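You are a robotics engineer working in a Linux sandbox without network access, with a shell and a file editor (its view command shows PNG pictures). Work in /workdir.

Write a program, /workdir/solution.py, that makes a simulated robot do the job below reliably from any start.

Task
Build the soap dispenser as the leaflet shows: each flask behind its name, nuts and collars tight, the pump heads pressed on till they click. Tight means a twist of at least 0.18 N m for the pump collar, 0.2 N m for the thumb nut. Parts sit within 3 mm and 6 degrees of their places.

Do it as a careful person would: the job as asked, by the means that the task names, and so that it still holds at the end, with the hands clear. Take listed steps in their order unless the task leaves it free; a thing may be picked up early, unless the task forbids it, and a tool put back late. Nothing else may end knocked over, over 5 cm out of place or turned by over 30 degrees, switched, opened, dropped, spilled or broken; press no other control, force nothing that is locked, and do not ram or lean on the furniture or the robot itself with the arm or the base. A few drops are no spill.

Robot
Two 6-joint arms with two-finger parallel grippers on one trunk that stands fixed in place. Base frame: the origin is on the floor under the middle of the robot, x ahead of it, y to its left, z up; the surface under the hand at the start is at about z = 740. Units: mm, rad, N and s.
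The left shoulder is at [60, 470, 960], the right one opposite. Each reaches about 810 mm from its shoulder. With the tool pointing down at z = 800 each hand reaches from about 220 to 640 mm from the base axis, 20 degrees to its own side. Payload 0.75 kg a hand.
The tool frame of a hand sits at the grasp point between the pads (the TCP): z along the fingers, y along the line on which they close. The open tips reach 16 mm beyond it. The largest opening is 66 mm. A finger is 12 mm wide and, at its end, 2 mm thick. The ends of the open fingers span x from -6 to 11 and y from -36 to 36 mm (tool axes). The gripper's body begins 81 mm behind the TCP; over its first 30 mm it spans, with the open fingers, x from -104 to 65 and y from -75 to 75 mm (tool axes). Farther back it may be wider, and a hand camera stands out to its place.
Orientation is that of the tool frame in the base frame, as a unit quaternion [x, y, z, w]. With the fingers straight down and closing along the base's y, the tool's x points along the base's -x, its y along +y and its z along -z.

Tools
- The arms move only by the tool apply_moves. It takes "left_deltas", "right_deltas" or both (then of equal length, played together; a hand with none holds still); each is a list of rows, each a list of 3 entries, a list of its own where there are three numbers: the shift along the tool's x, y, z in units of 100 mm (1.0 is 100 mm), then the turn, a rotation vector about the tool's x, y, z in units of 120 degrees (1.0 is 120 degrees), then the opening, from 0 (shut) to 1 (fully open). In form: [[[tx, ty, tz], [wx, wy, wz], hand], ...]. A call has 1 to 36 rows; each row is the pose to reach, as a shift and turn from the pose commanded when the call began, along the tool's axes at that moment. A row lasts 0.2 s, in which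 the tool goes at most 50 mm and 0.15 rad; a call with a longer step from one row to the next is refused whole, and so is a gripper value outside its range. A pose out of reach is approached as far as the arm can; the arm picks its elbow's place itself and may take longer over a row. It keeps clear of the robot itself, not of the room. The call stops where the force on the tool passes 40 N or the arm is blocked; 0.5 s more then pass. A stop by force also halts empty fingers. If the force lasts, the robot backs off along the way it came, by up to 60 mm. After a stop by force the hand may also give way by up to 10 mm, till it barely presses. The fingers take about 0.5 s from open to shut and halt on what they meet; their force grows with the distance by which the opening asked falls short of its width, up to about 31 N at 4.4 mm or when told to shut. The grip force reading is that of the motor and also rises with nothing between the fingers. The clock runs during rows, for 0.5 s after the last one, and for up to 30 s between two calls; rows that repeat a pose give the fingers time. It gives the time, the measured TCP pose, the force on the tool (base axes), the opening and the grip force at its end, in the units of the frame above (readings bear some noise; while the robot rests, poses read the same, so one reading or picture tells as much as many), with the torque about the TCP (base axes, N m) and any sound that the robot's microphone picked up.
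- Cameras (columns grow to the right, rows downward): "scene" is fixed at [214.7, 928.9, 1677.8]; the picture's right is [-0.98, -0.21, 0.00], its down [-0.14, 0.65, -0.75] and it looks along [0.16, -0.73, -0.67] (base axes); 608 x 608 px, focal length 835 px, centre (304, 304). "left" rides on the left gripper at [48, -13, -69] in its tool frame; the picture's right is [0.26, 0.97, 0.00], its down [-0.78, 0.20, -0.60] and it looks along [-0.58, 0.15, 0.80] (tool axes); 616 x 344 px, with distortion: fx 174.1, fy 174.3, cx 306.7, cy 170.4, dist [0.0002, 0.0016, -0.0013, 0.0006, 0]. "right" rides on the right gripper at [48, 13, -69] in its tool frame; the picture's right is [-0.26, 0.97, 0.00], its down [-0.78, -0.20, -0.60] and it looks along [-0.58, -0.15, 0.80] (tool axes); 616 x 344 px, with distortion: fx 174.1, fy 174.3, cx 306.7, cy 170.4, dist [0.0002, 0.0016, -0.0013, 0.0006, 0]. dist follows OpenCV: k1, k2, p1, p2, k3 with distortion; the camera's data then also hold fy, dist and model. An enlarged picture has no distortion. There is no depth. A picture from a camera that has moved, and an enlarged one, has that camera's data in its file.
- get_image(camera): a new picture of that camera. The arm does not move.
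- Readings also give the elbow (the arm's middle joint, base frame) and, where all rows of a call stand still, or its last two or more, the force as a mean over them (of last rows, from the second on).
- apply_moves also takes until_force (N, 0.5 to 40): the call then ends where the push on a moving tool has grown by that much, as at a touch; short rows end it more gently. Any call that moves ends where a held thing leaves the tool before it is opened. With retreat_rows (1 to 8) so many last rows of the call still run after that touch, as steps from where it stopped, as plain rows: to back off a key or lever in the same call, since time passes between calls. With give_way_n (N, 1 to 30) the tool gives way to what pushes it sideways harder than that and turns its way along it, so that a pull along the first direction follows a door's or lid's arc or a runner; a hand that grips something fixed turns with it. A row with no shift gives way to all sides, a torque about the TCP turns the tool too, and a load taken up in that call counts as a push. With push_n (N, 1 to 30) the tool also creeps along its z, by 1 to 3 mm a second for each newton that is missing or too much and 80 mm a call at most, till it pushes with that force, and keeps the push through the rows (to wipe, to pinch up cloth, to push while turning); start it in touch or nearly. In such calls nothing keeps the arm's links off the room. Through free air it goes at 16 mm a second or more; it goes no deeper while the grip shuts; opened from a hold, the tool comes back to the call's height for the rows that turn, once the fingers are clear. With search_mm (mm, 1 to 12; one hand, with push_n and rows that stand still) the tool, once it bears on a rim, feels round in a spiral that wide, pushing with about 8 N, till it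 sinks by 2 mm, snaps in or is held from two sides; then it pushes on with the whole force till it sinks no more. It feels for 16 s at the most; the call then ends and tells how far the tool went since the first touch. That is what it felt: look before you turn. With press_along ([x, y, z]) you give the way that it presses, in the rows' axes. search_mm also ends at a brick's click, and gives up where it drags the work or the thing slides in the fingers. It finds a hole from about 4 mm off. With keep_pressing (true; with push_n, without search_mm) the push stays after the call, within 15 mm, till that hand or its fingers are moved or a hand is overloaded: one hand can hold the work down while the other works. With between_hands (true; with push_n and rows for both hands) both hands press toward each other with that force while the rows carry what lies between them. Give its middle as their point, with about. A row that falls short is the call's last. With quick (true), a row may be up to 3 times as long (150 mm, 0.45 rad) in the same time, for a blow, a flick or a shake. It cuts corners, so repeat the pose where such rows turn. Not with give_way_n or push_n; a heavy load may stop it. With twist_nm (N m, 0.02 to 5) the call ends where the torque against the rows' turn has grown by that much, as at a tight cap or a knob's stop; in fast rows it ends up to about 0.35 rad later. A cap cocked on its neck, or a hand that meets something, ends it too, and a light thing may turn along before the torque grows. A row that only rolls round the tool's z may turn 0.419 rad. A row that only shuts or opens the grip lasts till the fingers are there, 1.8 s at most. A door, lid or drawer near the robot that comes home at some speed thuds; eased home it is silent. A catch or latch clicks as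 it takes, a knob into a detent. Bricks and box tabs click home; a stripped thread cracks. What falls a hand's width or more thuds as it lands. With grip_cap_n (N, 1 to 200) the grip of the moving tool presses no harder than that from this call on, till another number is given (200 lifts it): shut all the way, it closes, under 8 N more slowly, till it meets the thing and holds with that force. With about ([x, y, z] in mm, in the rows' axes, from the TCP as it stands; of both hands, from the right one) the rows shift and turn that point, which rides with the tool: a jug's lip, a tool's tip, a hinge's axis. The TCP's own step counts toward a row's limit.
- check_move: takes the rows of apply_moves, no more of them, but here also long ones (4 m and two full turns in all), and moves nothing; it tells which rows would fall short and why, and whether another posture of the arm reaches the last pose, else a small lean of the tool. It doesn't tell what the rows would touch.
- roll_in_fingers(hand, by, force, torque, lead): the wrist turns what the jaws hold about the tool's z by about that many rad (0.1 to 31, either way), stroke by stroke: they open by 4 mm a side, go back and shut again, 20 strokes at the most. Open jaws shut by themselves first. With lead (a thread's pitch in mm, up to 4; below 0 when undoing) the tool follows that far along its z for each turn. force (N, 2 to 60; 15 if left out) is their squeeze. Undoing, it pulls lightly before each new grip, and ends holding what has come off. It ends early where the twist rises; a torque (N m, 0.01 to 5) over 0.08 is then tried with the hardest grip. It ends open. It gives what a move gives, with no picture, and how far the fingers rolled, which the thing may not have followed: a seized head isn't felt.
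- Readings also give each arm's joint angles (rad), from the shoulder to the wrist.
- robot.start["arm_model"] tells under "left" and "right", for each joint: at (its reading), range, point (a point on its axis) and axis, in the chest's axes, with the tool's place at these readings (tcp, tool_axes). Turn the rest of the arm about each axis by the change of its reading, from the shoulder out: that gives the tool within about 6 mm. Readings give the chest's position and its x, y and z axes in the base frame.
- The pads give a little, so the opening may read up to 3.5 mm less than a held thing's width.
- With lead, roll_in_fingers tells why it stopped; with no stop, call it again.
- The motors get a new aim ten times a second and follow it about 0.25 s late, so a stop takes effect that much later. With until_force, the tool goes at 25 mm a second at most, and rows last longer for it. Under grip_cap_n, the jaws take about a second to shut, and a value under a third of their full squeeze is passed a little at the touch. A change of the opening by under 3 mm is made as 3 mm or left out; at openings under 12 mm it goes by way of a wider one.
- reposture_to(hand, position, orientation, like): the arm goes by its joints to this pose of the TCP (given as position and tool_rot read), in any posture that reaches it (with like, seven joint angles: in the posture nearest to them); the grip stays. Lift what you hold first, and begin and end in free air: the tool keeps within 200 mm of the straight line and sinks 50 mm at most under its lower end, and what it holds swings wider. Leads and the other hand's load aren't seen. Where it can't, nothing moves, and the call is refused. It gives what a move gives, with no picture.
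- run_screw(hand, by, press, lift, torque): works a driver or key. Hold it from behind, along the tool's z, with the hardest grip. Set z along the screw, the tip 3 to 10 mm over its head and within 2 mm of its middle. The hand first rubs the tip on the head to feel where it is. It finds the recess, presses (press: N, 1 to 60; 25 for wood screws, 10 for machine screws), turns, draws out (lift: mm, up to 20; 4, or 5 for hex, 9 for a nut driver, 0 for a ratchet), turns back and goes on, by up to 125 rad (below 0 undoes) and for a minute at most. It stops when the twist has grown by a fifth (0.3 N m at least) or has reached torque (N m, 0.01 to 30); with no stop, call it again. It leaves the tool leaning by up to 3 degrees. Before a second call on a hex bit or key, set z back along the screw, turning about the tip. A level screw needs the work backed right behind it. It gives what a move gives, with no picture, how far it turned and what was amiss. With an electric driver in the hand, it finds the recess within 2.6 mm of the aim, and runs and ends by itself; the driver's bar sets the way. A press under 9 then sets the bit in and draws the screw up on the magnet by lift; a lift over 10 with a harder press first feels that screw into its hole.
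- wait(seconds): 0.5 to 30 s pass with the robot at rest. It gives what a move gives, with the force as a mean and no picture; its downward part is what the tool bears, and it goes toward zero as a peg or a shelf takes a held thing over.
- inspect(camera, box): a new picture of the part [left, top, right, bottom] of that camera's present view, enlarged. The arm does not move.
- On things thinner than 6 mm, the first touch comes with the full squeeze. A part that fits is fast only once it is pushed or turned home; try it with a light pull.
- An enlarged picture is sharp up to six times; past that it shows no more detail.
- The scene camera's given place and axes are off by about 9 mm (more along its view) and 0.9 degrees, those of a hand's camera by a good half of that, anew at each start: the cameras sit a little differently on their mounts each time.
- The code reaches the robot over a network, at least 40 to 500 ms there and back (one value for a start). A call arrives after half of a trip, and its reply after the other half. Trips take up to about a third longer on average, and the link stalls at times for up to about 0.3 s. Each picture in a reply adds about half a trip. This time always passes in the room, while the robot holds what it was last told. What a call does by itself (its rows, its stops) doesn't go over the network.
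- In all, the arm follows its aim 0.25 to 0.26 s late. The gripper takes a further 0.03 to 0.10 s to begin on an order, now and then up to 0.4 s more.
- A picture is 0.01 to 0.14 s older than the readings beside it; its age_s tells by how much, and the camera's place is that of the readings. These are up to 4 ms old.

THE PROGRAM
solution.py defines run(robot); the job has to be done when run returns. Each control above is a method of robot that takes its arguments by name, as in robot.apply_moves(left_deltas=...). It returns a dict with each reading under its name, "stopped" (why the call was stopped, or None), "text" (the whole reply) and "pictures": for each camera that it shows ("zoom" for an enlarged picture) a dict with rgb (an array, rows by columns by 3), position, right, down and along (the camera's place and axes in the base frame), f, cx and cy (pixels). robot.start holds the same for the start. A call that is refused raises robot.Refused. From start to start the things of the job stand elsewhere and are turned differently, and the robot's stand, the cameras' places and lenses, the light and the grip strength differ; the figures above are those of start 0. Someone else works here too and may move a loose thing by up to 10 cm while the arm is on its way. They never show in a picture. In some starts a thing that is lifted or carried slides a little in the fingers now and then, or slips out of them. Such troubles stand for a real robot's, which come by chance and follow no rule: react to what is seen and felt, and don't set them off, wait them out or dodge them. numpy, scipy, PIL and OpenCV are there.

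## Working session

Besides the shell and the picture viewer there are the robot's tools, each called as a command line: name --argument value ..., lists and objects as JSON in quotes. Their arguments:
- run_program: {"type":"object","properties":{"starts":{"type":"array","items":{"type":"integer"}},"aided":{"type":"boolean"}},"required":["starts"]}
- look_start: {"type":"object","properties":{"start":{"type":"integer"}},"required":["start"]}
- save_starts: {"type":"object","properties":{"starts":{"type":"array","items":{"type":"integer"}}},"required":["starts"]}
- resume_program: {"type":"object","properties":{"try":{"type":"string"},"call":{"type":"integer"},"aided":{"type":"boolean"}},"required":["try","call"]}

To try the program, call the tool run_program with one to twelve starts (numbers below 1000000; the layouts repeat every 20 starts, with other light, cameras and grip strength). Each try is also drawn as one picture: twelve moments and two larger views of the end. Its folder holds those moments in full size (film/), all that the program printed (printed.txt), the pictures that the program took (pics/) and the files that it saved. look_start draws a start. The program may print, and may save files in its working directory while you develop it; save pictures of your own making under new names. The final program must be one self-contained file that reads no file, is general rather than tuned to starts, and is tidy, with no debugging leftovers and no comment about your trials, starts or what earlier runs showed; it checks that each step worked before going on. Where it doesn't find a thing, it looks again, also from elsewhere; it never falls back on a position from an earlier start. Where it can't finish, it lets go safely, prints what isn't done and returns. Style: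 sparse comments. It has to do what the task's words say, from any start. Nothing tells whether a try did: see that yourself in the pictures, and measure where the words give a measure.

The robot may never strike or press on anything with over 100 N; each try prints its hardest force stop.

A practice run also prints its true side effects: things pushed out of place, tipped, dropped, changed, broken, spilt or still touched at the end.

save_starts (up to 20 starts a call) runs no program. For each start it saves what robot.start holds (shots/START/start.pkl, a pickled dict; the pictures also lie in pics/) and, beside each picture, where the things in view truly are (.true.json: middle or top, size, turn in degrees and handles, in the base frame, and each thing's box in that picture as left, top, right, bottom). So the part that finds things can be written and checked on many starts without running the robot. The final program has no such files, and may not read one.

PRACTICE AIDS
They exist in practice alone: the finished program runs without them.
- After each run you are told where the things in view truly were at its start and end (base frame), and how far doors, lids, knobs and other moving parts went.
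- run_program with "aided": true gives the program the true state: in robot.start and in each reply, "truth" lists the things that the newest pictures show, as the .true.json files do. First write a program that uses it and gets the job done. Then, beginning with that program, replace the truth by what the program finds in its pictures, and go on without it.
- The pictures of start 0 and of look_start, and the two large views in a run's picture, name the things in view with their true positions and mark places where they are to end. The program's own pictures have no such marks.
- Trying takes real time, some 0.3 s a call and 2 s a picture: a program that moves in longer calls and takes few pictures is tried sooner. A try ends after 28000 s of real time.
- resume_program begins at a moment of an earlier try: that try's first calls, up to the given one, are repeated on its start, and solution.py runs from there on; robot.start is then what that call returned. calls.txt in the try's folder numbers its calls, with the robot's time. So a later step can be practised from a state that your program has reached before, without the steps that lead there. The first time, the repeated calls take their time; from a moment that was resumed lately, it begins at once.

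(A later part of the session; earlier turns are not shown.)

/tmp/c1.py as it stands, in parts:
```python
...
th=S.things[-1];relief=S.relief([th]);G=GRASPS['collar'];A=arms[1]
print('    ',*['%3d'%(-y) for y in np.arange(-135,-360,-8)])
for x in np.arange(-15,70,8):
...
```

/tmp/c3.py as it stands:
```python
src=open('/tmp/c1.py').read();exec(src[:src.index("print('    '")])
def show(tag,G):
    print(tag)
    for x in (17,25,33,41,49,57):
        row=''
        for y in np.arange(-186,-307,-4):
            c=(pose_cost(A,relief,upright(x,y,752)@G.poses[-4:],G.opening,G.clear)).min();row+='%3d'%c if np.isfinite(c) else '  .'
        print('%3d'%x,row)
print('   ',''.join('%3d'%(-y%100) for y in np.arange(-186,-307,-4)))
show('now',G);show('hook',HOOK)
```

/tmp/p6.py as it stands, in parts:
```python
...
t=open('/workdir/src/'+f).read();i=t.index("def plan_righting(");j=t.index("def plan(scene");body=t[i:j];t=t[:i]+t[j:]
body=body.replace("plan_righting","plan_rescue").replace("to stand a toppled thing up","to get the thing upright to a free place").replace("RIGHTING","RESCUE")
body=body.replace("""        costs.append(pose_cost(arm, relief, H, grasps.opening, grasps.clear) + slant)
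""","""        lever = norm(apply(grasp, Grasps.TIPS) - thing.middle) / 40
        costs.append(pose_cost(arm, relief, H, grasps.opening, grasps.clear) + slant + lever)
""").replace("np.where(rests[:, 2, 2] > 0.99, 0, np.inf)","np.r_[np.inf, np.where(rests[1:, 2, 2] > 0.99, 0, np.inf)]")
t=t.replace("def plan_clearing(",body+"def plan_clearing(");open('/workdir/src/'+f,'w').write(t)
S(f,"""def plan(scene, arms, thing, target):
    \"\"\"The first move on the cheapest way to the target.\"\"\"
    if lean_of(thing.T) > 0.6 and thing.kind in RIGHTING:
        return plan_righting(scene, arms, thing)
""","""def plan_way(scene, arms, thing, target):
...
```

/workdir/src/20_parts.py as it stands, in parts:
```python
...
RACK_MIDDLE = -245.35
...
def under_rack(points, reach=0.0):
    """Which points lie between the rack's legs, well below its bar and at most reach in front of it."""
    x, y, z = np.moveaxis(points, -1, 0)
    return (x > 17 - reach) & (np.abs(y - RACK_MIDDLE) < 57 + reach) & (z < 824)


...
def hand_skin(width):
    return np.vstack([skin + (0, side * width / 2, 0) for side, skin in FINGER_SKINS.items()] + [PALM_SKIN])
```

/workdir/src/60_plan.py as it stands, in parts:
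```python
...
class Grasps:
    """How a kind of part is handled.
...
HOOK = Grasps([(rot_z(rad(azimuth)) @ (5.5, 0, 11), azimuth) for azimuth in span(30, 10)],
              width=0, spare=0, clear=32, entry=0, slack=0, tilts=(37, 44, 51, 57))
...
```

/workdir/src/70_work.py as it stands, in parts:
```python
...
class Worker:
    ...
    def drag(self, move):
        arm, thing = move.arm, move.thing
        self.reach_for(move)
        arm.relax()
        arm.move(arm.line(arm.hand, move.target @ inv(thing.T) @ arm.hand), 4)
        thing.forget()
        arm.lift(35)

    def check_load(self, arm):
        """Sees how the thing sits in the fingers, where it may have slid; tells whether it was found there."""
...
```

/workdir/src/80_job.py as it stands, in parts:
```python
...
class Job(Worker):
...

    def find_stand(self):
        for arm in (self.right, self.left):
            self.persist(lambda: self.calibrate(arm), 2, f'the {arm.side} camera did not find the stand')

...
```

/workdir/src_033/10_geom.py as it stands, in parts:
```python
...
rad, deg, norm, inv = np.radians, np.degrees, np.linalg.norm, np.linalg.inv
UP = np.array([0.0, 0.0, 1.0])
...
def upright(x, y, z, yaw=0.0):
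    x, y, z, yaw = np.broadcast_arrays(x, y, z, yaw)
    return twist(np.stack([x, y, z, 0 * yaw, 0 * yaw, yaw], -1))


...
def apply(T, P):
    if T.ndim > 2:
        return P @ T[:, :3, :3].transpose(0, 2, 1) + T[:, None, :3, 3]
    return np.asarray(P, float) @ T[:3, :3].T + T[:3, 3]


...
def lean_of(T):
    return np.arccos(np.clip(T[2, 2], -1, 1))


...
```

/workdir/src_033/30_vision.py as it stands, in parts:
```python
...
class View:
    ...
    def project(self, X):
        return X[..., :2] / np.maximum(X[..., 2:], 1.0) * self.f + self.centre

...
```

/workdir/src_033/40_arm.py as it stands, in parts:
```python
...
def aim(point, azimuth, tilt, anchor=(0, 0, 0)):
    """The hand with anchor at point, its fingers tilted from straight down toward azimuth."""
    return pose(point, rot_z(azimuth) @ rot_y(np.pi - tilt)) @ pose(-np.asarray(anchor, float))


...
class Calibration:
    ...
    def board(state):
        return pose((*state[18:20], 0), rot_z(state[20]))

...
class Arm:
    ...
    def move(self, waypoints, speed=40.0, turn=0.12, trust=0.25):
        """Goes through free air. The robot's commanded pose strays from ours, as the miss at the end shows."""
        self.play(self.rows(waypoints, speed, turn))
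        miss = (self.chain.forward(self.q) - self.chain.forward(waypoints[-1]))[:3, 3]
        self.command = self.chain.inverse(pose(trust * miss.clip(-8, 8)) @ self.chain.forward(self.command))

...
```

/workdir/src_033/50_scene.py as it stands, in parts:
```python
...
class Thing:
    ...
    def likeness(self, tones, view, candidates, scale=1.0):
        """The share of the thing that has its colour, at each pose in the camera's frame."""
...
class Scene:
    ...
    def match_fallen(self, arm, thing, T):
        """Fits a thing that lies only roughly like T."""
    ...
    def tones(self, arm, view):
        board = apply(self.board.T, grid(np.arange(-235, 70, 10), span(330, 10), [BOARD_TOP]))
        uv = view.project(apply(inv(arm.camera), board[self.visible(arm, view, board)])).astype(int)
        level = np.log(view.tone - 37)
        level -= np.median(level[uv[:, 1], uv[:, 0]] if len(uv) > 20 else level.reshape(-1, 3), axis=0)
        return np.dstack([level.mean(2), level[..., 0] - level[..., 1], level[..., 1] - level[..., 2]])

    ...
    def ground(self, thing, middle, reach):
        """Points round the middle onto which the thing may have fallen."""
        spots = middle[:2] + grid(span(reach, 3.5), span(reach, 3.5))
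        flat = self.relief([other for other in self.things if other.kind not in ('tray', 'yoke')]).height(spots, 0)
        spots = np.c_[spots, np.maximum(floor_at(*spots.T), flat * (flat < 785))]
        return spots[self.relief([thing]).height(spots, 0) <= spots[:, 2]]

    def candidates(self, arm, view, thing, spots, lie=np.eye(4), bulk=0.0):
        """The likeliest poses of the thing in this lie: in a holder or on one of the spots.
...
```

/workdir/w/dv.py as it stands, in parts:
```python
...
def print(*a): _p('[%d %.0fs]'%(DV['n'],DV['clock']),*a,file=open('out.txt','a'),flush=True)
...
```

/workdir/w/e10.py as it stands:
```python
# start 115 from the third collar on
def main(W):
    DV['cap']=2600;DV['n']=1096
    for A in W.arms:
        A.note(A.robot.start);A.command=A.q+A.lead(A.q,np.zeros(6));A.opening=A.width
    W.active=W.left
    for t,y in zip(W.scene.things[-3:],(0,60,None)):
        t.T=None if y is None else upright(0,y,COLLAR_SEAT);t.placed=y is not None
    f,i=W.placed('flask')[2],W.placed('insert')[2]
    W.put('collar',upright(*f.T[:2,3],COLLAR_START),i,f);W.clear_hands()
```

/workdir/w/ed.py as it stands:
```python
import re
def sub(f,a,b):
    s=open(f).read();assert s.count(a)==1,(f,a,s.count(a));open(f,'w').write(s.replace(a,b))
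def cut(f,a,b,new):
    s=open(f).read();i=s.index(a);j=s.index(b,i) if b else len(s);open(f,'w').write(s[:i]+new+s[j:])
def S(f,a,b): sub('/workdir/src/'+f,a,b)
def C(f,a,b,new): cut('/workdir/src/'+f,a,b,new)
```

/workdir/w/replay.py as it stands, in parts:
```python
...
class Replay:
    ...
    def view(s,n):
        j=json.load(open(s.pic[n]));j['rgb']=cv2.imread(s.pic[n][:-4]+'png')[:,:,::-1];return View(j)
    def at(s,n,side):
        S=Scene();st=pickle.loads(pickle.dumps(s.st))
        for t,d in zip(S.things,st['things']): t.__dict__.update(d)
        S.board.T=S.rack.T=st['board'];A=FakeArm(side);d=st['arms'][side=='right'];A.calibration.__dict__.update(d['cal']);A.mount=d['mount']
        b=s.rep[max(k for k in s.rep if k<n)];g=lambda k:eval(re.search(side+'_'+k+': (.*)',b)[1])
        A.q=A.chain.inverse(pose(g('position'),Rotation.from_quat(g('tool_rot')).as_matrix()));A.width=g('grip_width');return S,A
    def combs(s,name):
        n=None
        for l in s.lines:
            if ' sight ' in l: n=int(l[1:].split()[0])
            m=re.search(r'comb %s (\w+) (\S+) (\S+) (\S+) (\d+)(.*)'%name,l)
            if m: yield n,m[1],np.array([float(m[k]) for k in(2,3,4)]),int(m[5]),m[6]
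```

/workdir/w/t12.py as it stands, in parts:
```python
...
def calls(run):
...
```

```bash
cd /workdir && cp src/70_work.py /tmp/70_drag.py && python3 - <<'E'
exec(open('w/ed.py').read())
import shutil
for f in ('60_plan.py','80_job.py'): shutil.copy('src_033/'+f,'src/'+f)
C('70_work.py','    def drag(','    def check_load(','')
S('70_work.py','''        depth = apply(thing.T, thing.skin)[:, 2].max() - apply(thing.T @ move.grasp, Grasps.TIPS)[2]
        over = min(depth + (10 if move.grasps is HOOK else 6), 25)
''','''        over = min(apply(thing.T, thing.skin)[:, 2].max() - apply(thing.T @ move.grasp, Grasps.TIPS)[2] + 6, 25)
''')
E
cat /tmp/c1.py | head -20
cat > /tmp/c4.py <<'E'
src=open('/tmp/c1.py').read();exec(src[:src.index("print('    '")])
B=[((17.2,-330.15,850.8),(52.7,-160.5,855.4)),((17.2,-330.15,700),(52.7,-322.65,851)),((17.2,-168,700),(52.7,-160.5,851))]
def clearance(H,op):
    sk=hand_skin(op);P=apply(H,sk);best=np.full(len(H),99.)
    for d in [(0,0,0),(0,0,14),(-10,0,14),(-25,0,14)]:
        Q=apply(inv(S.board.T),P+d) if 'S' in globals() else P+d
        for lo,hi in B: best=np.minimum(best,norm(np.maximum(np.maximum(lo-Q,Q-hi),0),axis=2).min(1))
    return best,P[...,2].min(1)-752
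for op in (43.4,39.4):
  print(op)
  tl=(37,44,49,53,57);az=np.arange(-40,41,10)
  poses=np.array([aim((0,0,6+(t>50)*1.5),rad(a),rad(t),Grasps.TIPS) for t in tl for a in az])
  for x in (25,33,41,49,57):
    row=''
    for y in np.arange(-186,-220,-4):
        c,f=clearance(upright(x,y,752)@poses,op);k=c.argmax();row+=' %4.1f(%d,%3d)'%(c[k],tl[k//len(az)],az[k%len(az)])
    print('%3d'%x,row)
E
python3 /tmp/c4.py 115
```

```text
exec(open('/workdir/w/lib.py').read())
st=pickle.load(open('/workdir/runs/033_start%s/ck_set_inserts.pkl'%sys.argv[1],'rb'));S=Scene()
for t,d in zip(S.things,st['things']): t.__dict__.update(d)
arms=[FakeArm('left'),FakeArm('right')]
for a,d in zip(arms,st['arms']): a.calibration.__dict__.update(d['cal'])
for t in S.things:
    if t.kind=='collar': t.T=None
th=S.things[-1];relief=S.relief([th]);G=GRASPS['collar'];A=arms[1]
print('    ',*['%3d'%(-y) for y in np.arange(-135,-360,-8)])
for x in np.arange(-15,70,8):
    row=''
    for y in np.arange(-135,-360,-8):
        T=upright(x,y,752)
        if max(0,17.2-x)**2+max(0,x-52.7)**2+min(max(0,abs(y-c)-3.75) for c in(-164.25,-326.4))**2<16.7**2: row+='   #';continue
        c=(pose_cost(A,relief,T@G.poses,G.opening,G.clear)+G.bias).min()
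        if np.isfinite(c): row+='%4d'%c;continue
        c=min(pose_cost(A,relief,T@g.poses,g.opening,g.clear).min() for g in RESCUE['collar']);row+='   r' if np.isfinite(c) else '   .'
    print('%3d'%x,row)
43.4
 25   0.1(57, 30)  1.5(57, 30)  4.6(57, 30)  8.3(57, 30) 10.4(57, 20) 14.3(57, 20) 18.3(57, 20) 20.4(57, 20) 22.9(57, 10)
 33   0.0(37,-40)  0.1(57, 30)  1.8(57, 30)  5.3(57, 20)  9.3(57, 20) 13.2(57, 20) 15.7(57, 20) 16.6(57, 10) 20.5(57, 10)
 41   0.0(37,-40)  0.0(37,-40)  0.2(57, 20)  4.2(57, 20)  8.2(57, 20) 10.5(57, 20) 10.5(57, 20) 14.2(57, 10) 16.6(57, 10)
 49   0.0(37,-40)  0.0(37,-40)  0.0(37,-40)  2.5(57, 20)  2.5(57, 20)  4.1(57, 10)  7.9(57, 10) 11.7(57, 10) 13.1(57, 10)
 57   0.0(37,-40)  0.0(37,-40)  0.0(37,-40)  0.0(37,-40)  0.0(37,-40)  1.6(57, 10)  5.5(57, 10)  9.2(57, 10)  9.3(57, 10)
39.4
 25   0.0(37,-40)  2.1(57, 30)  5.9(57, 30)  9.8(57, 30) 12.1(57, 20) 16.1(57, 20) 20.0(57, 20) 20.9(57, 10) 24.7(57, 10)
 33   0.0(37,-40)  1.8(57, 30)  3.2(57, 20)  7.1(57, 20) 11.0(57, 20) 15.0(57, 20) 16.1(57, 20) 18.4(57, 10) 21.8(57, 10)
 41   0.0(37,-40)  0.0(37,-40)  2.1(57, 20)  6.0(57, 20)  9.9(57, 20) 10.5(57, 20) 12.2(57, 10) 15.9(57, 10) 16.7(57, 10)
 49   0.0(37,-40)  0.0(37,-40)  1.2(57, 20)  2.5(57, 20)  2.5(57, 20)  6.0(57, 10)  9.7(57, 10) 13.3(57, 10) 13.3(57, 10)
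 57   0.0(37,-40)  0.0(37,-40)  0.0(37,-40)  0.0(37,-40)  0.2(57, 10)  3.5(57, 10)  7.2(57, 10)  9.5(57, 10)  9.5(57, 10)
```

```bash
cd /workdir && python3 - <<'E'
exec(open('w/ed.py').read())
S('60_plan.py','last_resort=(53,))','last_resort=(53, 56))')
S('20_parts.py','< 57 + reach) & (z < 824)','< 58 + reach) & (z < 827)')
E
sed -i "s/;show('hook',HOOK)//" /tmp/c3.py; python3 /tmp/c3.py 115; diff -r src src_033 | grep -c '^[<>]'
```

```text
     86 90 94 98  2  6 10 14 18 22 26 30 34 38 42 46 50 54 58 62 66 70 74 78 82 86 90 94 98  2  6
now
 17   5  5  5  3  2  1  1  1  1  1  1  1  1  1  1  1  1  1  1  1  1  1  1  1  1  1  1  1  2  2  2
 25   .  .  7  3  2  2  2  1  1  1  1  1  1  1  1  1  1  1  1  1  1  1  1  1  1  1  1  1  .  .  .
 33   .  .  .  3  3  2  2  2  2  1  1  1  1  1  1  1  1  1  1  1  1  1  1  1  1  1  1  7  .  .  .
 41   .  .  .  6  4  3  2  2  1  2  2  1  1  1  1  1  1  1  1  2  2  2  2  2  2  2  2  .  .  .  .
 49   .  .  .  .  .  .  3  3  3  2  2  1  1  1  2  2  2  2  2  2  2  2  2  2  2  .  .  .  .  .  .
 57   .  .  .  .  .  .  8  8  8  2  2  2  2  2  2  2  2  2  2  2  2  2  7  7  .  .  .  .  .  .  .
20
```

```bash
cd /workdir && cat src/30_vision.py; grep -E 'comb .* 22 ' runs/034_start115/out.txt | cut -c1-150 | head -24; sed -i 's/2600/1800/' w/e10.py; python3 w/build.py w/dv.py w/e10.py runs/033_start115/ck_set_inserts.pkl
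```

```text
# Pictures

class View:
    """One undistorted picture with its edge strengths."""

    def __init__(self, picture):
        self.rgb = np.ascontiguousarray(picture['rgb'])
        self.f, self.centre = picture['f'], np.array([picture['cx'], picture['cy']]) - 0.5
        self.size = np.array(self.rgb.shape[1::-1])
        self.read = pose(picture['position'], np.c_[picture['right'], picture['down'], picture['along']])
        self.read[:3, :3] = Rotation.from_matrix(self.read[:3, :3]).as_matrix()
        self.tone = cv2.GaussianBlur(self.rgb.astype(np.float32) + 45, (0, 0), 0.7)
        self.fields = {}

    def project(self, X):
        return X[..., :2] / np.maximum(X[..., 2:], 1.0) * self.f + self.centre

    def inside(self, uv, border=3):
        return np.all((uv >= border) & (uv < self.size - 1 - border), axis=-1)

    def outline(self, X, D, number, spacing):
        """Thins edge points (camera frame) to the spacing; gives their indices, pixels and normals."""
        uv = self.project(X)
        along = self.project(X + D) - uv
        step = norm(along, axis=1)
        stride = np.clip(np.round(spacing / np.maximum(step, 1e-3)), 1, 1000).astype(int)
        keep = np.flatnonzero((X[:, 2] > 15) & self.inside(uv) & (step > 0.02) & (number % stride == stride // 2))
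        along = along[keep] / step[keep, None]
        return keep, uv[keep], np.c_[-along[:, 1], along[:, 0]]

    def crossings(self, uv, normal, reach):
        """Offsets and strengths of the edges that lie across each normal."""
        s = np.arange(-reach - 2, reach + 3, dtype=np.float32)
        profile = 0
        for side in (-1.5, 0, 1.5):
            start = uv + side * np.c_[normal[:, 1], -normal[:, 0]]
            x, y = [(start[:, k, None] + s * normal[:, k, None]).astype(np.float32) for k in (0, 1)]
            profile = profile + cv2.remap(self.tone, x, y, cv2.INTER_LINEAR, borderMode=cv2.BORDER_REPLICATE)
        slope = (profile[:, 2:] - profile[:, :-2]) / 2
        g = np.sqrt(slope.mean(2) ** 2 + 2 * slope.var(2))
        a, b, c = g[:, :-2], g[:, 1:-1], g[:, 2:]
        strength = b / profile[:, 2:-2].mean(2)
        peak = (b > a) & (b >= c) & (strength > 0.011)
        offset = s[2:-2] + 0.5 * (a - c) / np.minimum(a - 2 * b + c, -1e-9) * peak
        return offset, strength * peak

    def field(self, blur):
        """Edge evidence for eight directions, spread by blur pixels."""
        if blur not in self.fields:
            gx, gy = [cv2.Sobel(np.log(self.tone), -1, *d, scale=0.125) for d in ((1, 0), (0, 1))]
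            xx, yy, xy = (gx * gx).mean(2), (gy * gy).mean(2), (gx * gy).mean(2)
            angle = 0.5 * np.arctan2(2 * xy, xx - yy)
            strength = np.clip((np.sqrt(xx + yy) - 0.008) / 0.03, 0, 1)
            layers = []
            for k in range(8):
                e = strength * np.maximum(np.cos(2 * angle - k * np.pi / 4), 0) ** 4
                e = cv2.GaussianBlur(e, (0, 0), blur) - 0.8 * cv2.GaussianBlur(e, (0, 0), 3 * blur + 2)
                layers.append(np.minimum(e * max(1, 0.8 * blur), 0.6))
            self.fields[blur] = np.array(layers, np.float32)
        return self.fields[blur]


def seen_edges(shape, T, others):
    """The shape's edge points that a camera sees; T and the poses in others are in its frame."""
    eye = inv(T)[:3, 3]
    P, D, number = shape.edges(eye)
    keep = np.flatnonzero(~shape.hides(eye, P, -0.25))
    for other, place, grow in others:
        back = inv(place)
        keep = keep[~other.hides(back[:3, 3], apply(back @ T, P[keep]), grow)]
    return P[keep], D[keep], number[keep]


def rate(view, shape, T, others, candidates, blur, points=250):
    """How well the edges seen at T fit the picture at each of the candidate poses."""
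    P, D, number = seen_edges(shape, T, others)
    keep = view.outline(apply(T, P), D @ T[:3, :3].T, number, 2.0)[0]
    if len(keep) < 6:
        return np.zeros(len(candidates))
    keep = keep[np.linspace(0, len(keep) - 1, min(points, len(keep))).astype(int)]
    P, D, field = P[keep].astype(np.float32), D[keep].astype(np.float32), view.field(blur)
    scores = []
    for k in range(0, len(candidates), 1000):
        C = candidates[k:k + 1000].astype(np.float32)
        R = C[:, :3, :3].transpose(0, 2, 1)
        X = P @ R + C[:, None, :3, 3]
        uv = view.project(X)
        along = view.project(X + D @ R) - uv
        layer = np.round(np.arctan2(along[..., 0], -along[..., 1]) * 8 / np.pi).astype(int) % 8
        ok = view.inside(uv, 1) & (X[..., 2] > 15)
        u, v = np.moveaxis(np.where(ok[..., None], uv + 0.5, 0).astype(int), 2, 0)
        scores.append((field[layer, v, u] * ok).mean(1))
    return np.concatenate(scores)


class Fit:
    """A pose in the camera's frame, with the share and count of edge points found and the uncertainty."""

    def __init__(self, T, share, count, cov):
        self.T, self.share, self.count, self.cov, self.merit = T, share, count, cov, share ** 3 * count


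def fit(views, shape, T, others, frame, spread, reaches, prior=None):
    """Moves the shape onto the pictures' edges.

    The six degrees of freedom are those of frame; spread gives their deviations or covariance about prior.
    reaches are the search distances in turn, in pixels of the whole picture.
    """
    to_frame = inv(frame)
    prior = T if prior is None else prior
    stiff = inv(spread if np.ndim(spread) == 2 else np.diag(np.square(spread)))
    for turn, reach in enumerate(reaches):
        if turn % 3 == 0:
            P, D, number = seen_edges(shape, T, others)
        X = apply(T, P)
        sets, taken = [], np.zeros(len(P), bool)
        for view in sorted(views, key=lambda v: -v.f):
            keep, uv, normal = view.outline(X, D @ T[:3, :3].T, number, 4.0)
            fresh = ~taken[keep]
            taken |= view.inside(view.project(X), 8)
            if fresh.any():
                wide = max(reach * view.f / 175, 1.6)
                sets.append((view, P[keep[fresh]], uv[fresh], normal[fresh], wide,
                             *view.crossings(uv[fresh], normal[fresh], int(wide + 1.5))))
        if not sets:
            return Fit(T, 0.0, 0, inv(stiff))
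        for narrow in (0.7, 0.5, 0.4, 0.33):
            H, b = stiff.copy(), -stiff @ untwist(to_frame @ T @ inv(prior) @ frame)
            found = total = 0
            for view, points, uv, normal, wide, offset, strength in sets:
                X = apply(T, points)
                scale = view.f / X[:, 2]
                miss = offset - np.einsum('ij,ij->i', view.project(X) - uv, normal)[:, None]
                floor = np.hypot(0.5, 0.12 * scale)
                window = np.maximum(wide * narrow, floor)[:, None]
                merit = np.sqrt(np.minimum(strength, 0.1) * 10) * np.exp(-0.5 * (miss / window) ** 2)
                best = np.arange(len(X)), merit.argmax(1)
                miss, weight = miss[best], merit[best] / (8 * floor ** 2)
                g = np.c_[normal, -np.einsum('ij,ij->i', normal, X[:, :2]) / X[:, 2]] * scale[:, None]
                g = g @ frame[:3, :3]
                J = np.c_[g, np.cross(apply(to_frame, X), g)]
                H += J.T @ (J * weight[:, None])
                b += J.T @ (weight * miss)
                found += np.sum((weight > 0) & (np.abs(miss) < 2 * floor))
                total += len(X)
            T = frame @ twist(np.linalg.solve(H, b)) @ to_frame @ T
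    return Fit(T, found / total, found, inv(H))
[1202 1609s] comb collar right -236.1 -319.6 760.1 22 0.74/177 -234.6 -335.6 776.1 L75 | 0.69/147 -232.2 -338.1 770.5 L104
[1217 1619s] comb collar right -234.1 -276.7 765.4 22 0.70/168 -237.4 -300.6 762.7 L66 | 0.69/167 -238.8 -278.1 763.7 L68
[1247 1645s] comb collar right 78.8 -148.3 756.7 22 
[1258 1652s] comb collar right 81.0 -164.6 773.4 22 
[1341 1732s] comb collar left 16.2 -142.6 761.6 22 1.00/142 48.0 -130.6 777.9 L90 | 0.88/129 39.7 -126.7 777.2 L90
[1371 1754s] comb collar left -49.4 332.2 773.3 22 0.68/165 -41.0 346.6 759.0 L85 | 0.68/166 -71.2 332.6 772.3 L96 | 0.68/163 -33.4 348.3 757.3 L85
[1386 1763s] comb collar left -55.8 346.1 758.8 22 0.67/161 -35.3 345.8 759.2 L90
[1477 1834s] comb collar right 58.1 -137.3 771.7 22 0.98/125 60.6 -131.2 764.3 L90 | 0.68/147 40.8 -127.1 770.0 L90 | 0.65/136 46.7 -121.7 770.5 L90
[1501 1859s] comb collar right 61.6 -154.8 767.2 22 1.00/172 63.2 -182.6 770.8 L64 | 1.00/85 60.8 -168.6 776.6 L116
[1591 1930s] comb collar right -236.3 -267.6 764.8 22 0.70/171 -240.8 -248.2 767.8 L66 | 0.69/168 -242.4 -271.5 771.1 L67 | 0.68/163 -242.0 -261.9 769
[1606 1940s] comb collar right -234.0 -268.0 759.4 22 0.65/155 -243.9 -263.1 774.0 L67
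[1624 1964s] comb collar right 68.7 -152.3 758.2 22 
[1669 1997s] comb collar right 39.1 -119.6 780.7 22 1.00/135 47.9 -127.4 771.4 L82
[1700 2026s] comb collar left 45.3 127.8 770.0 22 0.68/165 38.4 112.9 784.1 L68
[1760 2080s] comb collar left -47.4 336.0 760.5 22 0.68/166 -68.7 347.6 755.9 L86
[1775 2089s] comb collar left -67.9 335.9 759.7 22 0.65/159 -79.5 347.2 753.6 L86
[1877 2174s] comb collar right 71.5 -150.8 755.6 22 
[1922 2211s] comb collar right 41.2 -114.1 776.5 22 0.70/116 29.7 -130.9 774.2 L80 | 0.69/109 20.5 -132.4 762.0 L94
[2013 2281s] comb collar right -231.5 -223.7 765.7 22 0.65/157 -233.8 -200.2 758.2 L68
[2040 2307s] comb collar right 78.8 -148.2 760.2 22 
[2043 2313s] comb collar right 70.4 -168.7 776.3 22 
[2073 2331s] comb collar right -43.2 105.3 775.8 22 0.73/170 -57.9 110.1 768.8 L128 | 0.72/163 -43.8 103.4 776.4 L128
[2102 2356s] comb collar right 73.2 -291.3 771.1 22 0.75/147 66.2 -313.1 761.7 L123 | 0.68/153 69.3 -286.9 757.0 L123 | 0.67/155 66.8 -269.7 760.5 L12
[2105 2365s] comb collar right 86.9 -291.1 755.1 22 
calls [772]
```

resume_program --try "033_start115" --call 1096

```text
start 115: the program ran to its end; ended at 1802 s after 291 calls; force stops 0; side effects: none; picture: runs/036_start115/film.png
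truly, at the start (base frame, mm): shampoo flask middle [486.0, 207.0, 809.0], turned -91.0 degrees; pump insert middle [531.0, -170.0, 821.0], turned -96.0 degrees; body wash flask middle [573.0, 268.0, 809.0], turned -95.0 degrees; pump insert middle [525.0, -225.0, 821.0], turned -96.0 degrees; lotion flask middle [488.0, 317.0, 809.0], turned -89.0 degrees; pump insert middle [519.0, -280.0, 821.0], turned -96.0 degrees; locking yoke middle [313.0, 45.0, 766.0], turned -96.0 degrees; drip tray middle [329.0, 273.0, 761.0], turned 76.0 degrees; pump collar middle [453.0, -167.0, 760.0], turned -98.0 degrees; pump head middle [367.0, -142.0, 763.0], turned -96.0 degrees; pump collar middle [440.0, -214.0, 760.0], turned -96.0 degrees; pump head middle [360.0, -205.0, 763.0], turned -96.0 degrees; pump collar middle [423.0, -290.0, 760.0], turned -177.0 degrees; pump head middle [353.0, -268.0, 763.0], turned -96.0 degrees; thumb nut middle [291.0, -154.0, 758.0], turned -96.0 degrees; thumb nut middle [283.0, -224.0, 758.0], turned -96.0 degrees
truly, at the end (base frame, mm): shampoo flask middle [526.0, 81.0, 821.0], turned 172.0 degrees; pump insert middle [519.0, 22.0, 843.0], turned 35.0 degrees; body wash flask middle [519.0, 22.0, 821.0], turned 172.0 degrees; pump insert middle [513.0, -37.0, 843.0], turned -98.0 degrees; lotion flask middle [513.0, -38.0, 821.0], turned -6.0 degrees; pump insert middle [526.0, 82.0, 843.0], turned -149.0 degrees; locking yoke middle [519.0, 21.0, 857.0], turned -96.0 degrees; drip tray middle [460.0, 28.0, 773.0], turned -96.0 degrees; pump collar middle [539.0, -178.0, 760.0], turned -98.0 degrees; pump head middle [368.0, -143.0, 763.0], turned -96.0 degrees; pump collar middle [526.0, 81.0, 875.0], turned -99.0 degrees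; pump head middle [361.0, -205.0, 763.0], turned -96.0 degrees; pump collar middle [519.0, 22.0, 875.0], turned -66.0 degrees; pump head middle [354.0, -268.0, 763.0], turned -96.0 degrees; thumb nut middle [531.0, 131.0, 866.0], turned -51.0 degrees; thumb nut middle [507.0, -88.0, 866.0], turned 110.0 degrees
```

```bash
cd /workdir && python3 - <<'E'
exec(open('w/ed.py').read())
S('60_plan.py','''    points += under_rack(points, 16)[..., None] * (out[:, None] + 14 * UP)
''','''    roofed = under_rack(points, 21)
    near_legs = (np.abs(points[..., 1] - RACK_MIDDLE) * (roofed & (points[..., 0] > 16))).max(1).clip(72) - 72
    points += roofed[..., None] * (out[:, None] + 14 * UP)
''')
S('60_plan.py','np.inf, 6.0 * np.any(sunk > 0, axis=1))','np.inf, 6.0 * np.any(sunk > 0, axis=1) + near_legs)')
E
python3 /tmp/c3.py 115;python3 w/build.py w/dv.py w/e10.py runs/033_start115/ck_set_inserts.pkl
```

```text
     86 90 94 98  2  6 10 14 18 22 26 30 34 38 42 46 50 54 58 62 66 70 74 78 82 86 90 94 98  2  6
now
 17   5  4  3  2  1  1  1  1  1  1  0  1  1  1  1  1  1  0  0  0  1  1  1  1  1  1  1  1  1  1  2
 25   .  9  6  3  2  1  1  1  1  1  1  1  1  1  1  1  1  1  1  1  1  1  1  1  1  1  1  1  3  7  .
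 33   .  .  7  3  2  2  2  1  1  1  1  1  1  1  1  1  1  1  1  1  1  1  1  1  1  1  1  2  7  .  .
 41   .  .  9  6  4  2  2  2  1  1  1  1  1  1  1  1  1  1  1  1  1  1  1  1  1  2  2  5 13  .  .
 49   .  .  .  . 10  4  3  3  1  1  2  1  1  1  2  2  2  2  2  2  2  2  2  2  2  5  .  .  .  .  .
 57   .  .  .  .  . 12  8  8  4  2  2  2  2  2  2  2  2  2  2  2  2  2  6  7  8 12  .  .  .  .  .
calls [772]
```

resume_program --try "033_start115" --call 1096

```text
start 115: the program ran to its end; ended at 1569 s after 41 calls; force stops 0; side effects: none; picture: runs/037_start115/film.png
truly, at the start (base frame, mm): shampoo flask middle [486.0, 207.0, 809.0], turned -91.0 degrees; pump insert middle [531.0, -170.0, 821.0], turned -96.0 degrees; body wash flask middle [573.0, 268.0, 809.0], turned -95.0 degrees; pump insert middle [525.0, -225.0, 821.0], turned -96.0 degrees; lotion flask middle [488.0, 317.0, 809.0], turned -89.0 degrees; pump insert middle [519.0, -280.0, 821.0], turned -96.0 degrees; locking yoke middle [313.0, 45.0, 766.0], turned -96.0 degrees; drip tray middle [329.0, 273.0, 761.0], turned 76.0 degrees; pump collar middle [453.0, -167.0, 760.0], turned -98.0 degrees; pump head middle [367.0, -142.0, 763.0], turned -96.0 degrees; pump collar middle [440.0, -214.0, 760.0], turned -96.0 degrees; pump head middle [360.0, -205.0, 763.0], turned -96.0 degrees; pump collar middle [423.0, -290.0, 760.0], turned -177.0 degrees; pump head middle [353.0, -268.0, 763.0], turned -96.0 degrees; thumb nut middle [291.0, -154.0, 758.0], turned -96.0 degrees; thumb nut middle [283.0, -224.0, 758.0], turned -96.0 degrees
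truly, at the end (base frame, mm): shampoo flask middle [526.0, 81.0, 821.0], turned 172.0 degrees; pump insert middle [519.0, 22.0, 843.0], turned 35.0 degrees; body wash flask middle [519.0, 22.0, 821.0], turned 172.0 degrees; pump insert middle [512.0, -38.0, 843.0], turned -101.0 degrees; lotion flask middle [512.0, -38.0, 821.0], turned -5.0 degrees; pump insert middle [526.0, 82.0, 843.0], turned -149.0 degrees; locking yoke middle [519.0, 21.0, 857.0], turned -96.0 degrees; drip tray middle [461.0, 28.0, 773.0], turned -96.0 degrees; pump collar middle [512.0, -38.0, 881.0], turned -8.0 degrees; pump head middle [368.0, -143.0, 763.0], turned -96.0 degrees; pump collar middle [526.0, 81.0, 875.0], turned -99.0 degrees; pump head middle [361.0, -205.0, 763.0], turned -96.0 degrees; pump collar middle [519.0, 22.0, 875.0], turned -66.0 degrees; pump head middle [354.0, -268.0, 763.0], turned -96.0 degrees; thumb nut middle [531.0, 131.0, 866.0], turned -51.0 degrees; thumb nut middle [507.0, -88.0, 866.0], turned 111.0 degrees
```

```bash
cd /workdir && cat w/replay.py; cat /tmp/r4.py | head -20; cat w/ev.sh w/rec.sh w/seg.sh
```

```text
exec(open('/workdir/w/lib.py').read())
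import re
class Replay:
    def __init__(s,d,ck='set_flasks'):
        s.d=d;fs=sorted(glob.glob(d+'/pics/*_zoom.json'),key=lambda f:int(os.path.basename(f).split('_')[0]))
        s.pic=dict(zip([int(l.split()[0]) for l in open(d+'/calls.txt') if 'inspect' in l],fs))
        s.rep={int(b.split()[0]):b for b in open(d+'/calls.log').read().split('#')[1:]}
        s.lines=open(d+'/out.txt').read().split('\n')
        if os.path.exists(d+'/ck_%s.pkl'%ck): s.st=pickle.load(open(d+'/ck_%s.pkl'%ck,'rb'));return
        s.st=pickle.load(open('/workdir/runs/029_start97/ck_%s.pkl'%ck,'rb'));s.st['board']=np.eye(4)
        for t in s.st['things'][8:]: t['T']=None
        for side,n0 in(('right',6),('left',19)):
            A=s.at(n0,side)[1];S=Scene();A.calibration=Calibration(A.chain,pose((520,40,0)))
            if side=='left': A.calibration.adopt(cal)
            A.mount=inv(calibrate_mount(A,s.view(n0-1)).T);S.take_in(A,S.locate(A,[s.view(n0-1),s.view(n0)]))
            for n in n0+np.array([3,6,9]): A.q=s.at(n,side)[1].q;S.sight(A,[s.view(n-1),s.view(n)],S.landmarks())
            cal=A.calibration;s.st['arms'][side=='right'].update(mount=A.mount,cal={k:getattr(cal,k) for k in('start','last','state','cov')})
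        pickle.dump(s.st,open(d+'/ck_%s.pkl'%ck,'wb'))
    def view(s,n):
        j=json.load(open(s.pic[n]));j['rgb']=cv2.imread(s.pic[n][:-4]+'png')[:,:,::-1];return View(j)
    def at(s,n,side):
        S=Scene();st=pickle.loads(pickle.dumps(s.st))
        for t,d in zip(S.things,st['things']): t.__dict__.update(d)
        S.board.T=S.rack.T=st['board'];A=FakeArm(side);d=st['arms'][side=='right'];A.calibration.__dict__.update(d['cal']);A.mount=d['mount']
        b=s.rep[max(k for k in s.rep if k<n)];g=lambda k:eval(re.search(side+'_'+k+': (.*)',b)[1])
        A.q=A.chain.inverse(pose(g('position'),Rotation.from_quat(g('tool_rot')).as_matrix()));A.width=g('grip_width');return S,A
    def combs(s,name):
        n=None
        for l in s.lines:
            if ' sight ' in l: n=int(l[1:].split()[0])
            m=re.search(r'comb %s (\w+) (\S+) (\S+) (\S+) (\d+)(.*)'%name,l)
            if m: yield n,m[1],np.array([float(m[k]) for k in(2,3,4)]),int(m[5]),m[6]
exec(open('/workdir/w/lib.py').read())
st=pickle.load(open('/workdir/runs/029_start97/ck_set_flasks.pkl','rb'));S=Scene()
for t,d in zip(S.things,st['things']): t.__dict__.update(d)
arms=[FakeArm('left'),FakeArm('right')]
for a,d in zip(arms,st['arms']): a.calibration.__dict__.update(d['cal'])
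th=S.things[4];tl=lambda H:deg(np.arctan2(-H[2,0],-H[2,2]))
for x,y,z,yaw,lean in((-73,-5,782,0,0),(-77,0,781,0,0),(-45,0,781,0,0),(-85,0,775,0,0)):
    th.T=upright(x,y,z,rad(yaw))@twist([0,0,0,rad(lean),0,0]);t0=time.time();m=plan(S,arms,[th],upright(0,0,POST_TOP))
    print(x,y,m and (round(m.cost,1),m.arm.side,m.direct,apply(m.grasp,Grasps.TIPS).round(),round(tl(th.T@m.grasp)),m.target[:3,3]),round(time.time()-t0))
#!/bin/bash
# events of a run
for d in runs/$1_start*; do echo "== $d"; grep -E "Trying again|STEP FAILED|Traceback|END|TEXT|sits -> False|feel [a-z]* False" $d/out.txt | grep -vE "heard: snap|torque grew|stops so far" | cut -c1-${2:-110} | head -${3:-30}; done
#!/bin/bash
# recovery events of a run
for d in runs/$1_start*; do echo "== ${d##*start}"; grep -E "DROPPED|Trying again|STEP FAILED|Traceback|END|direct False|sits -> False|feel [a-z]* False|comb.* 22 .*L|TEXT" $d/out.txt | grep -vE "again: dropped|stops so far|heard|torque grew" | sed -e 's/ flask//; s/ TEXT//; s/direct False//; s/\.[0-9] / /g; s/^\[[0-9]* /[/; s/comb.* 22 /comb /; s/ | .*//; s/reach_for //; s/Trying again: the//' | cut -c1-${2:-70} | uniq -f1 | head -${3:-24}; done
#!/bin/bash
# lines of a run's log between two calls
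awk -v a=$2 -v b=$3 '{if (match($0,/^\[[0-9]+ /)) {n=substr($0,2,RLENGTH-2)+0; p=1} else p=0; if (p && n>=a && n<=b) print}' runs/$1/out.txt | grep -vE "torque grew|stops so far" | cut -c1-${4:-400}
```

```bash
cd /workdir && head -3 runs/034_start115/calls.txt; grep -c inspect runs/034_start115/calls.txt; ls runs/034_start115/pics/*_zoom.json | wc -l; cp runs/033_start115/ck_set_inserts.pkl runs/034_start115/
cat > /tmp/f1.py <<'E'
exec(open('/workdir/w/replay.py').read())
def test(d,name,ck,minshare=0.77,maxn=4):
    R=Replay(d,ck);k=0
    if '034' in d:
        fs=sorted(glob.glob(d+'/pics/*_zoom.json'),key=lambda f:int(os.path.basename(f).split('_')[0]));ns=[int(l.split()[0]) for l in open(d+'/calls.txt') if 'inspect' in l]
        ns=ns[-len(fs):];R.pic=dict(zip([n+1096*(ns[0]<1000) for n in ns],fs))
    for n,side,spot,reach,rest in R.combs(name):
        if reach!=22 or not rest.strip() or float(rest.split('/')[0])<minshare: continue
        S,A=R.at(n,side);th=[t for t in S.things if t.name==name][-1];th.T=None;out=[]
        end=min([m for m in R.rep if m>n]+[n+30]);spots=S.ground(th,spot,22);view=R.view(n-1);A.lens=view
        zooms=[R.view(m) for m in range(n+1,end) if m in R.pic]
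        def picture(P,margin):
            X=apply(inv(A.camera),P).mean(0);return min(zooms,key=lambda v:norm(v.project(X)-v.size/2))
        A.picture=picture
        fits=[S.match_fallen(A,th,T) for lie in th.lies for T in S.candidates(A,view,th,spots,lie,0.3)];tones=S.tones(A,view)
        for s in sorted(fits,key=lambda s:-s.merit)[:2]:
            print(d[-12:],name,n,'%.2f/%d'%(s.share,s.count),'L%.0f'%deg(lean_of(s.T)),np.sqrt(np.linalg.eigvalsh(s.cov[:3,:3])).round(2),'like %.2f'%th.likeness(tones,view,(inv(A.camera)@s.T)[None])[0],flush=True)
        k+=1
        if k>=maxn: break
np.set_printoptions(precision=2)
test('/workdir/runs/034_start115','collar','set_inserts')
E
python3 /tmp/f1.py; grep -lE 'comb (collar|head|nut|insert|.*flask) .* 22 0\.[89]' runs/0[23]*/out.txt | head -20
```

```text
1 0.7 s inspect
2 0.9 s inspect
3 4.9 s apply_moves
1447
1144
034_start115 collar 1337 1.00/143 L90 [0.05 0.97 1.88] like 0.53
034_start115 collar 1337 0.94/158 L90 [0.05 1.79 2.7 ] like 0.62
034_start115 collar 1465 0.80/168 L112 [0.03 0.26 2.33] like 1.00
034_start115 collar 1465 0.70/112 L65 [0.07 0.53 2.91] like 1.00
034_start115 collar 1495 0.90/132 L106 [0.06 0.24 3.  ] like 0.25
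034_start115 collar 1495 0.57/89 L90 [0.05 0.56 3.  ] like 0.55
034_start115 collar 1657 0.69/90 L90 [0.06 0.36 1.68] like 1.00
034_start115 collar 1657 0.57/70 L90 [0.14 0.55 2.35] like 1.00
runs/027_start40/out.txt
runs/027_start41/out.txt
runs/027_start42/out.txt
runs/027_start45/out.txt
runs/027_start46/out.txt
runs/027_start47/out.txt
runs/028_start48/out.txt
runs/028_start49/out.txt
runs/028_start50/out.txt
runs/028_start51/out.txt
runs/028_start52/out.txt
runs/028_start53/out.txt
runs/028_start54/out.txt
runs/028_start55/out.txt
runs/029_start103/out.txt
runs/029_start105/out.txt
runs/033_start115/out.txt
runs/034_start115/out.txt
```

```bash
cd /workdir && sed -i '$d' /tmp/f1.py && cat > /tmp/f2.py <<'E'
exec(open('/tmp/f1.py').read())
for d in sys.argv[1:]:
    for name in sorted(set(re.findall(r'comb ([a-z ]*) (?:left|right) .* 22 0\.[89]',open(d+'/out.txt').read()))):
        try: test(d,name,'find_stand' if os.path.exists(d+'/ck_find_stand.pkl') else 'set_flasks',0.8,1)
        except Exception as e: print(d,name,repr(e)[:60])
E
(timeout 500 python3 /tmp/f2.py runs/027_start4[0125] runs/029_start10[35] > /tmp/a.txt &  timeout 500 python3 /tmp/f2.py runs/028_start{48,49,50,51} $(ls -d runs/032* | head -3) > /tmp/b.txt; wait); cat /tmp/a.txt /tmp/b.txt | awk 'NR%2==1' | cut -c1-90
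```

```text
/027_start40 shampoo flask 108 0.86/281 L76 [0.06 0.12 0.55] like 0.55
/027_start40 yoke 302 0.99/632 L0 [0.05 0.07 0.27] like 0.80
/027_start41 body wash flask 338 0.92/324 L90 [0.04 0.1  0.36] like 0.55
/027_start41 yoke 494 0.99/616 L19 [0.06 0.08 0.34] like 0.68
/027_start42 body wash flask 575 0.92/325 L90 [0.05 0.08 0.36] like 0.55
/027_start45 body wash flask 184 0.93/329 L89 [0.05 0.14 0.36] like 0.55
029_start103 nut 293 0.95/195 L0 [0.04 0.1  0.5 ] like 1.00
029_start105 nut 434 0.93/193 L1 [0.05 0.07 0.48] like 1.00
029_start105 shampoo flask 145 0.82/295 L0 [0.1  0.13 0.59] like 0.70
/028_start48 body wash flask 191 0.77/292 L89 [0.07 0.15 0.4 ] like 0.55
/028_start48 lotion flask 419 0.75/254 L90 [0.11 0.23 0.68] like 0.78
/028_start49 collar 75 0.88/259 L178 [0.04 0.1  1.38] like 1.00
/028_start49 head 740 0.87/270 L178 [0.05 0.05 0.59] like 0.80
/028_start50 body wash flask 236 0.77/296 L88 [0.08 0.19 0.44] like 0.57
/028_start50 shampoo flask 119 0.70/171 L95 [0.08 0.25 0.82] like 0.57
/028_start51 collar 75 0.82/244 L110 [0.04 0.1  0.6 ] like 1.00
/028_start51 head 174 0.86/279 L179 [0.05 0.06 0.57] like 0.95
/032_start56 yoke 249 1.00/644 L1 [0.06 0.07 0.26] like 0.78
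/032_start60 yoke 247 0.98/630 L0 [0.06 0.07 0.25] like 0.75
/032_start61 yoke 232 1.00/665 L0 [0.04 0.08 0.25] like 0.70
```

```bash
cd /workdir && python3 - <<'E'
exec(open('w/ed.py').read())
S('70_work.py','''                if fits and fits[0].share > 0.77''','''                # A fit that could slide along one straight edge proves nothing.
                fits = [seen for seen in fits if np.linalg.eigvalsh(seen.cov[:3, :3])[1] < 0.05]
                if fits and fits[0].share > 0.77''')
E
python3 w/build.py && timeout 560 python3 w/mock.py 3 2>&1 | tail -3; python3 w/build.py w/dv.py; rm -rf src_038; cp -r src src_038; df -h /workdir | tail -1
```

```text
The soap dispenser is built.
sim 1203 s, cpu 32 s
/dev/vda        252G   15G   67G  19% /
```

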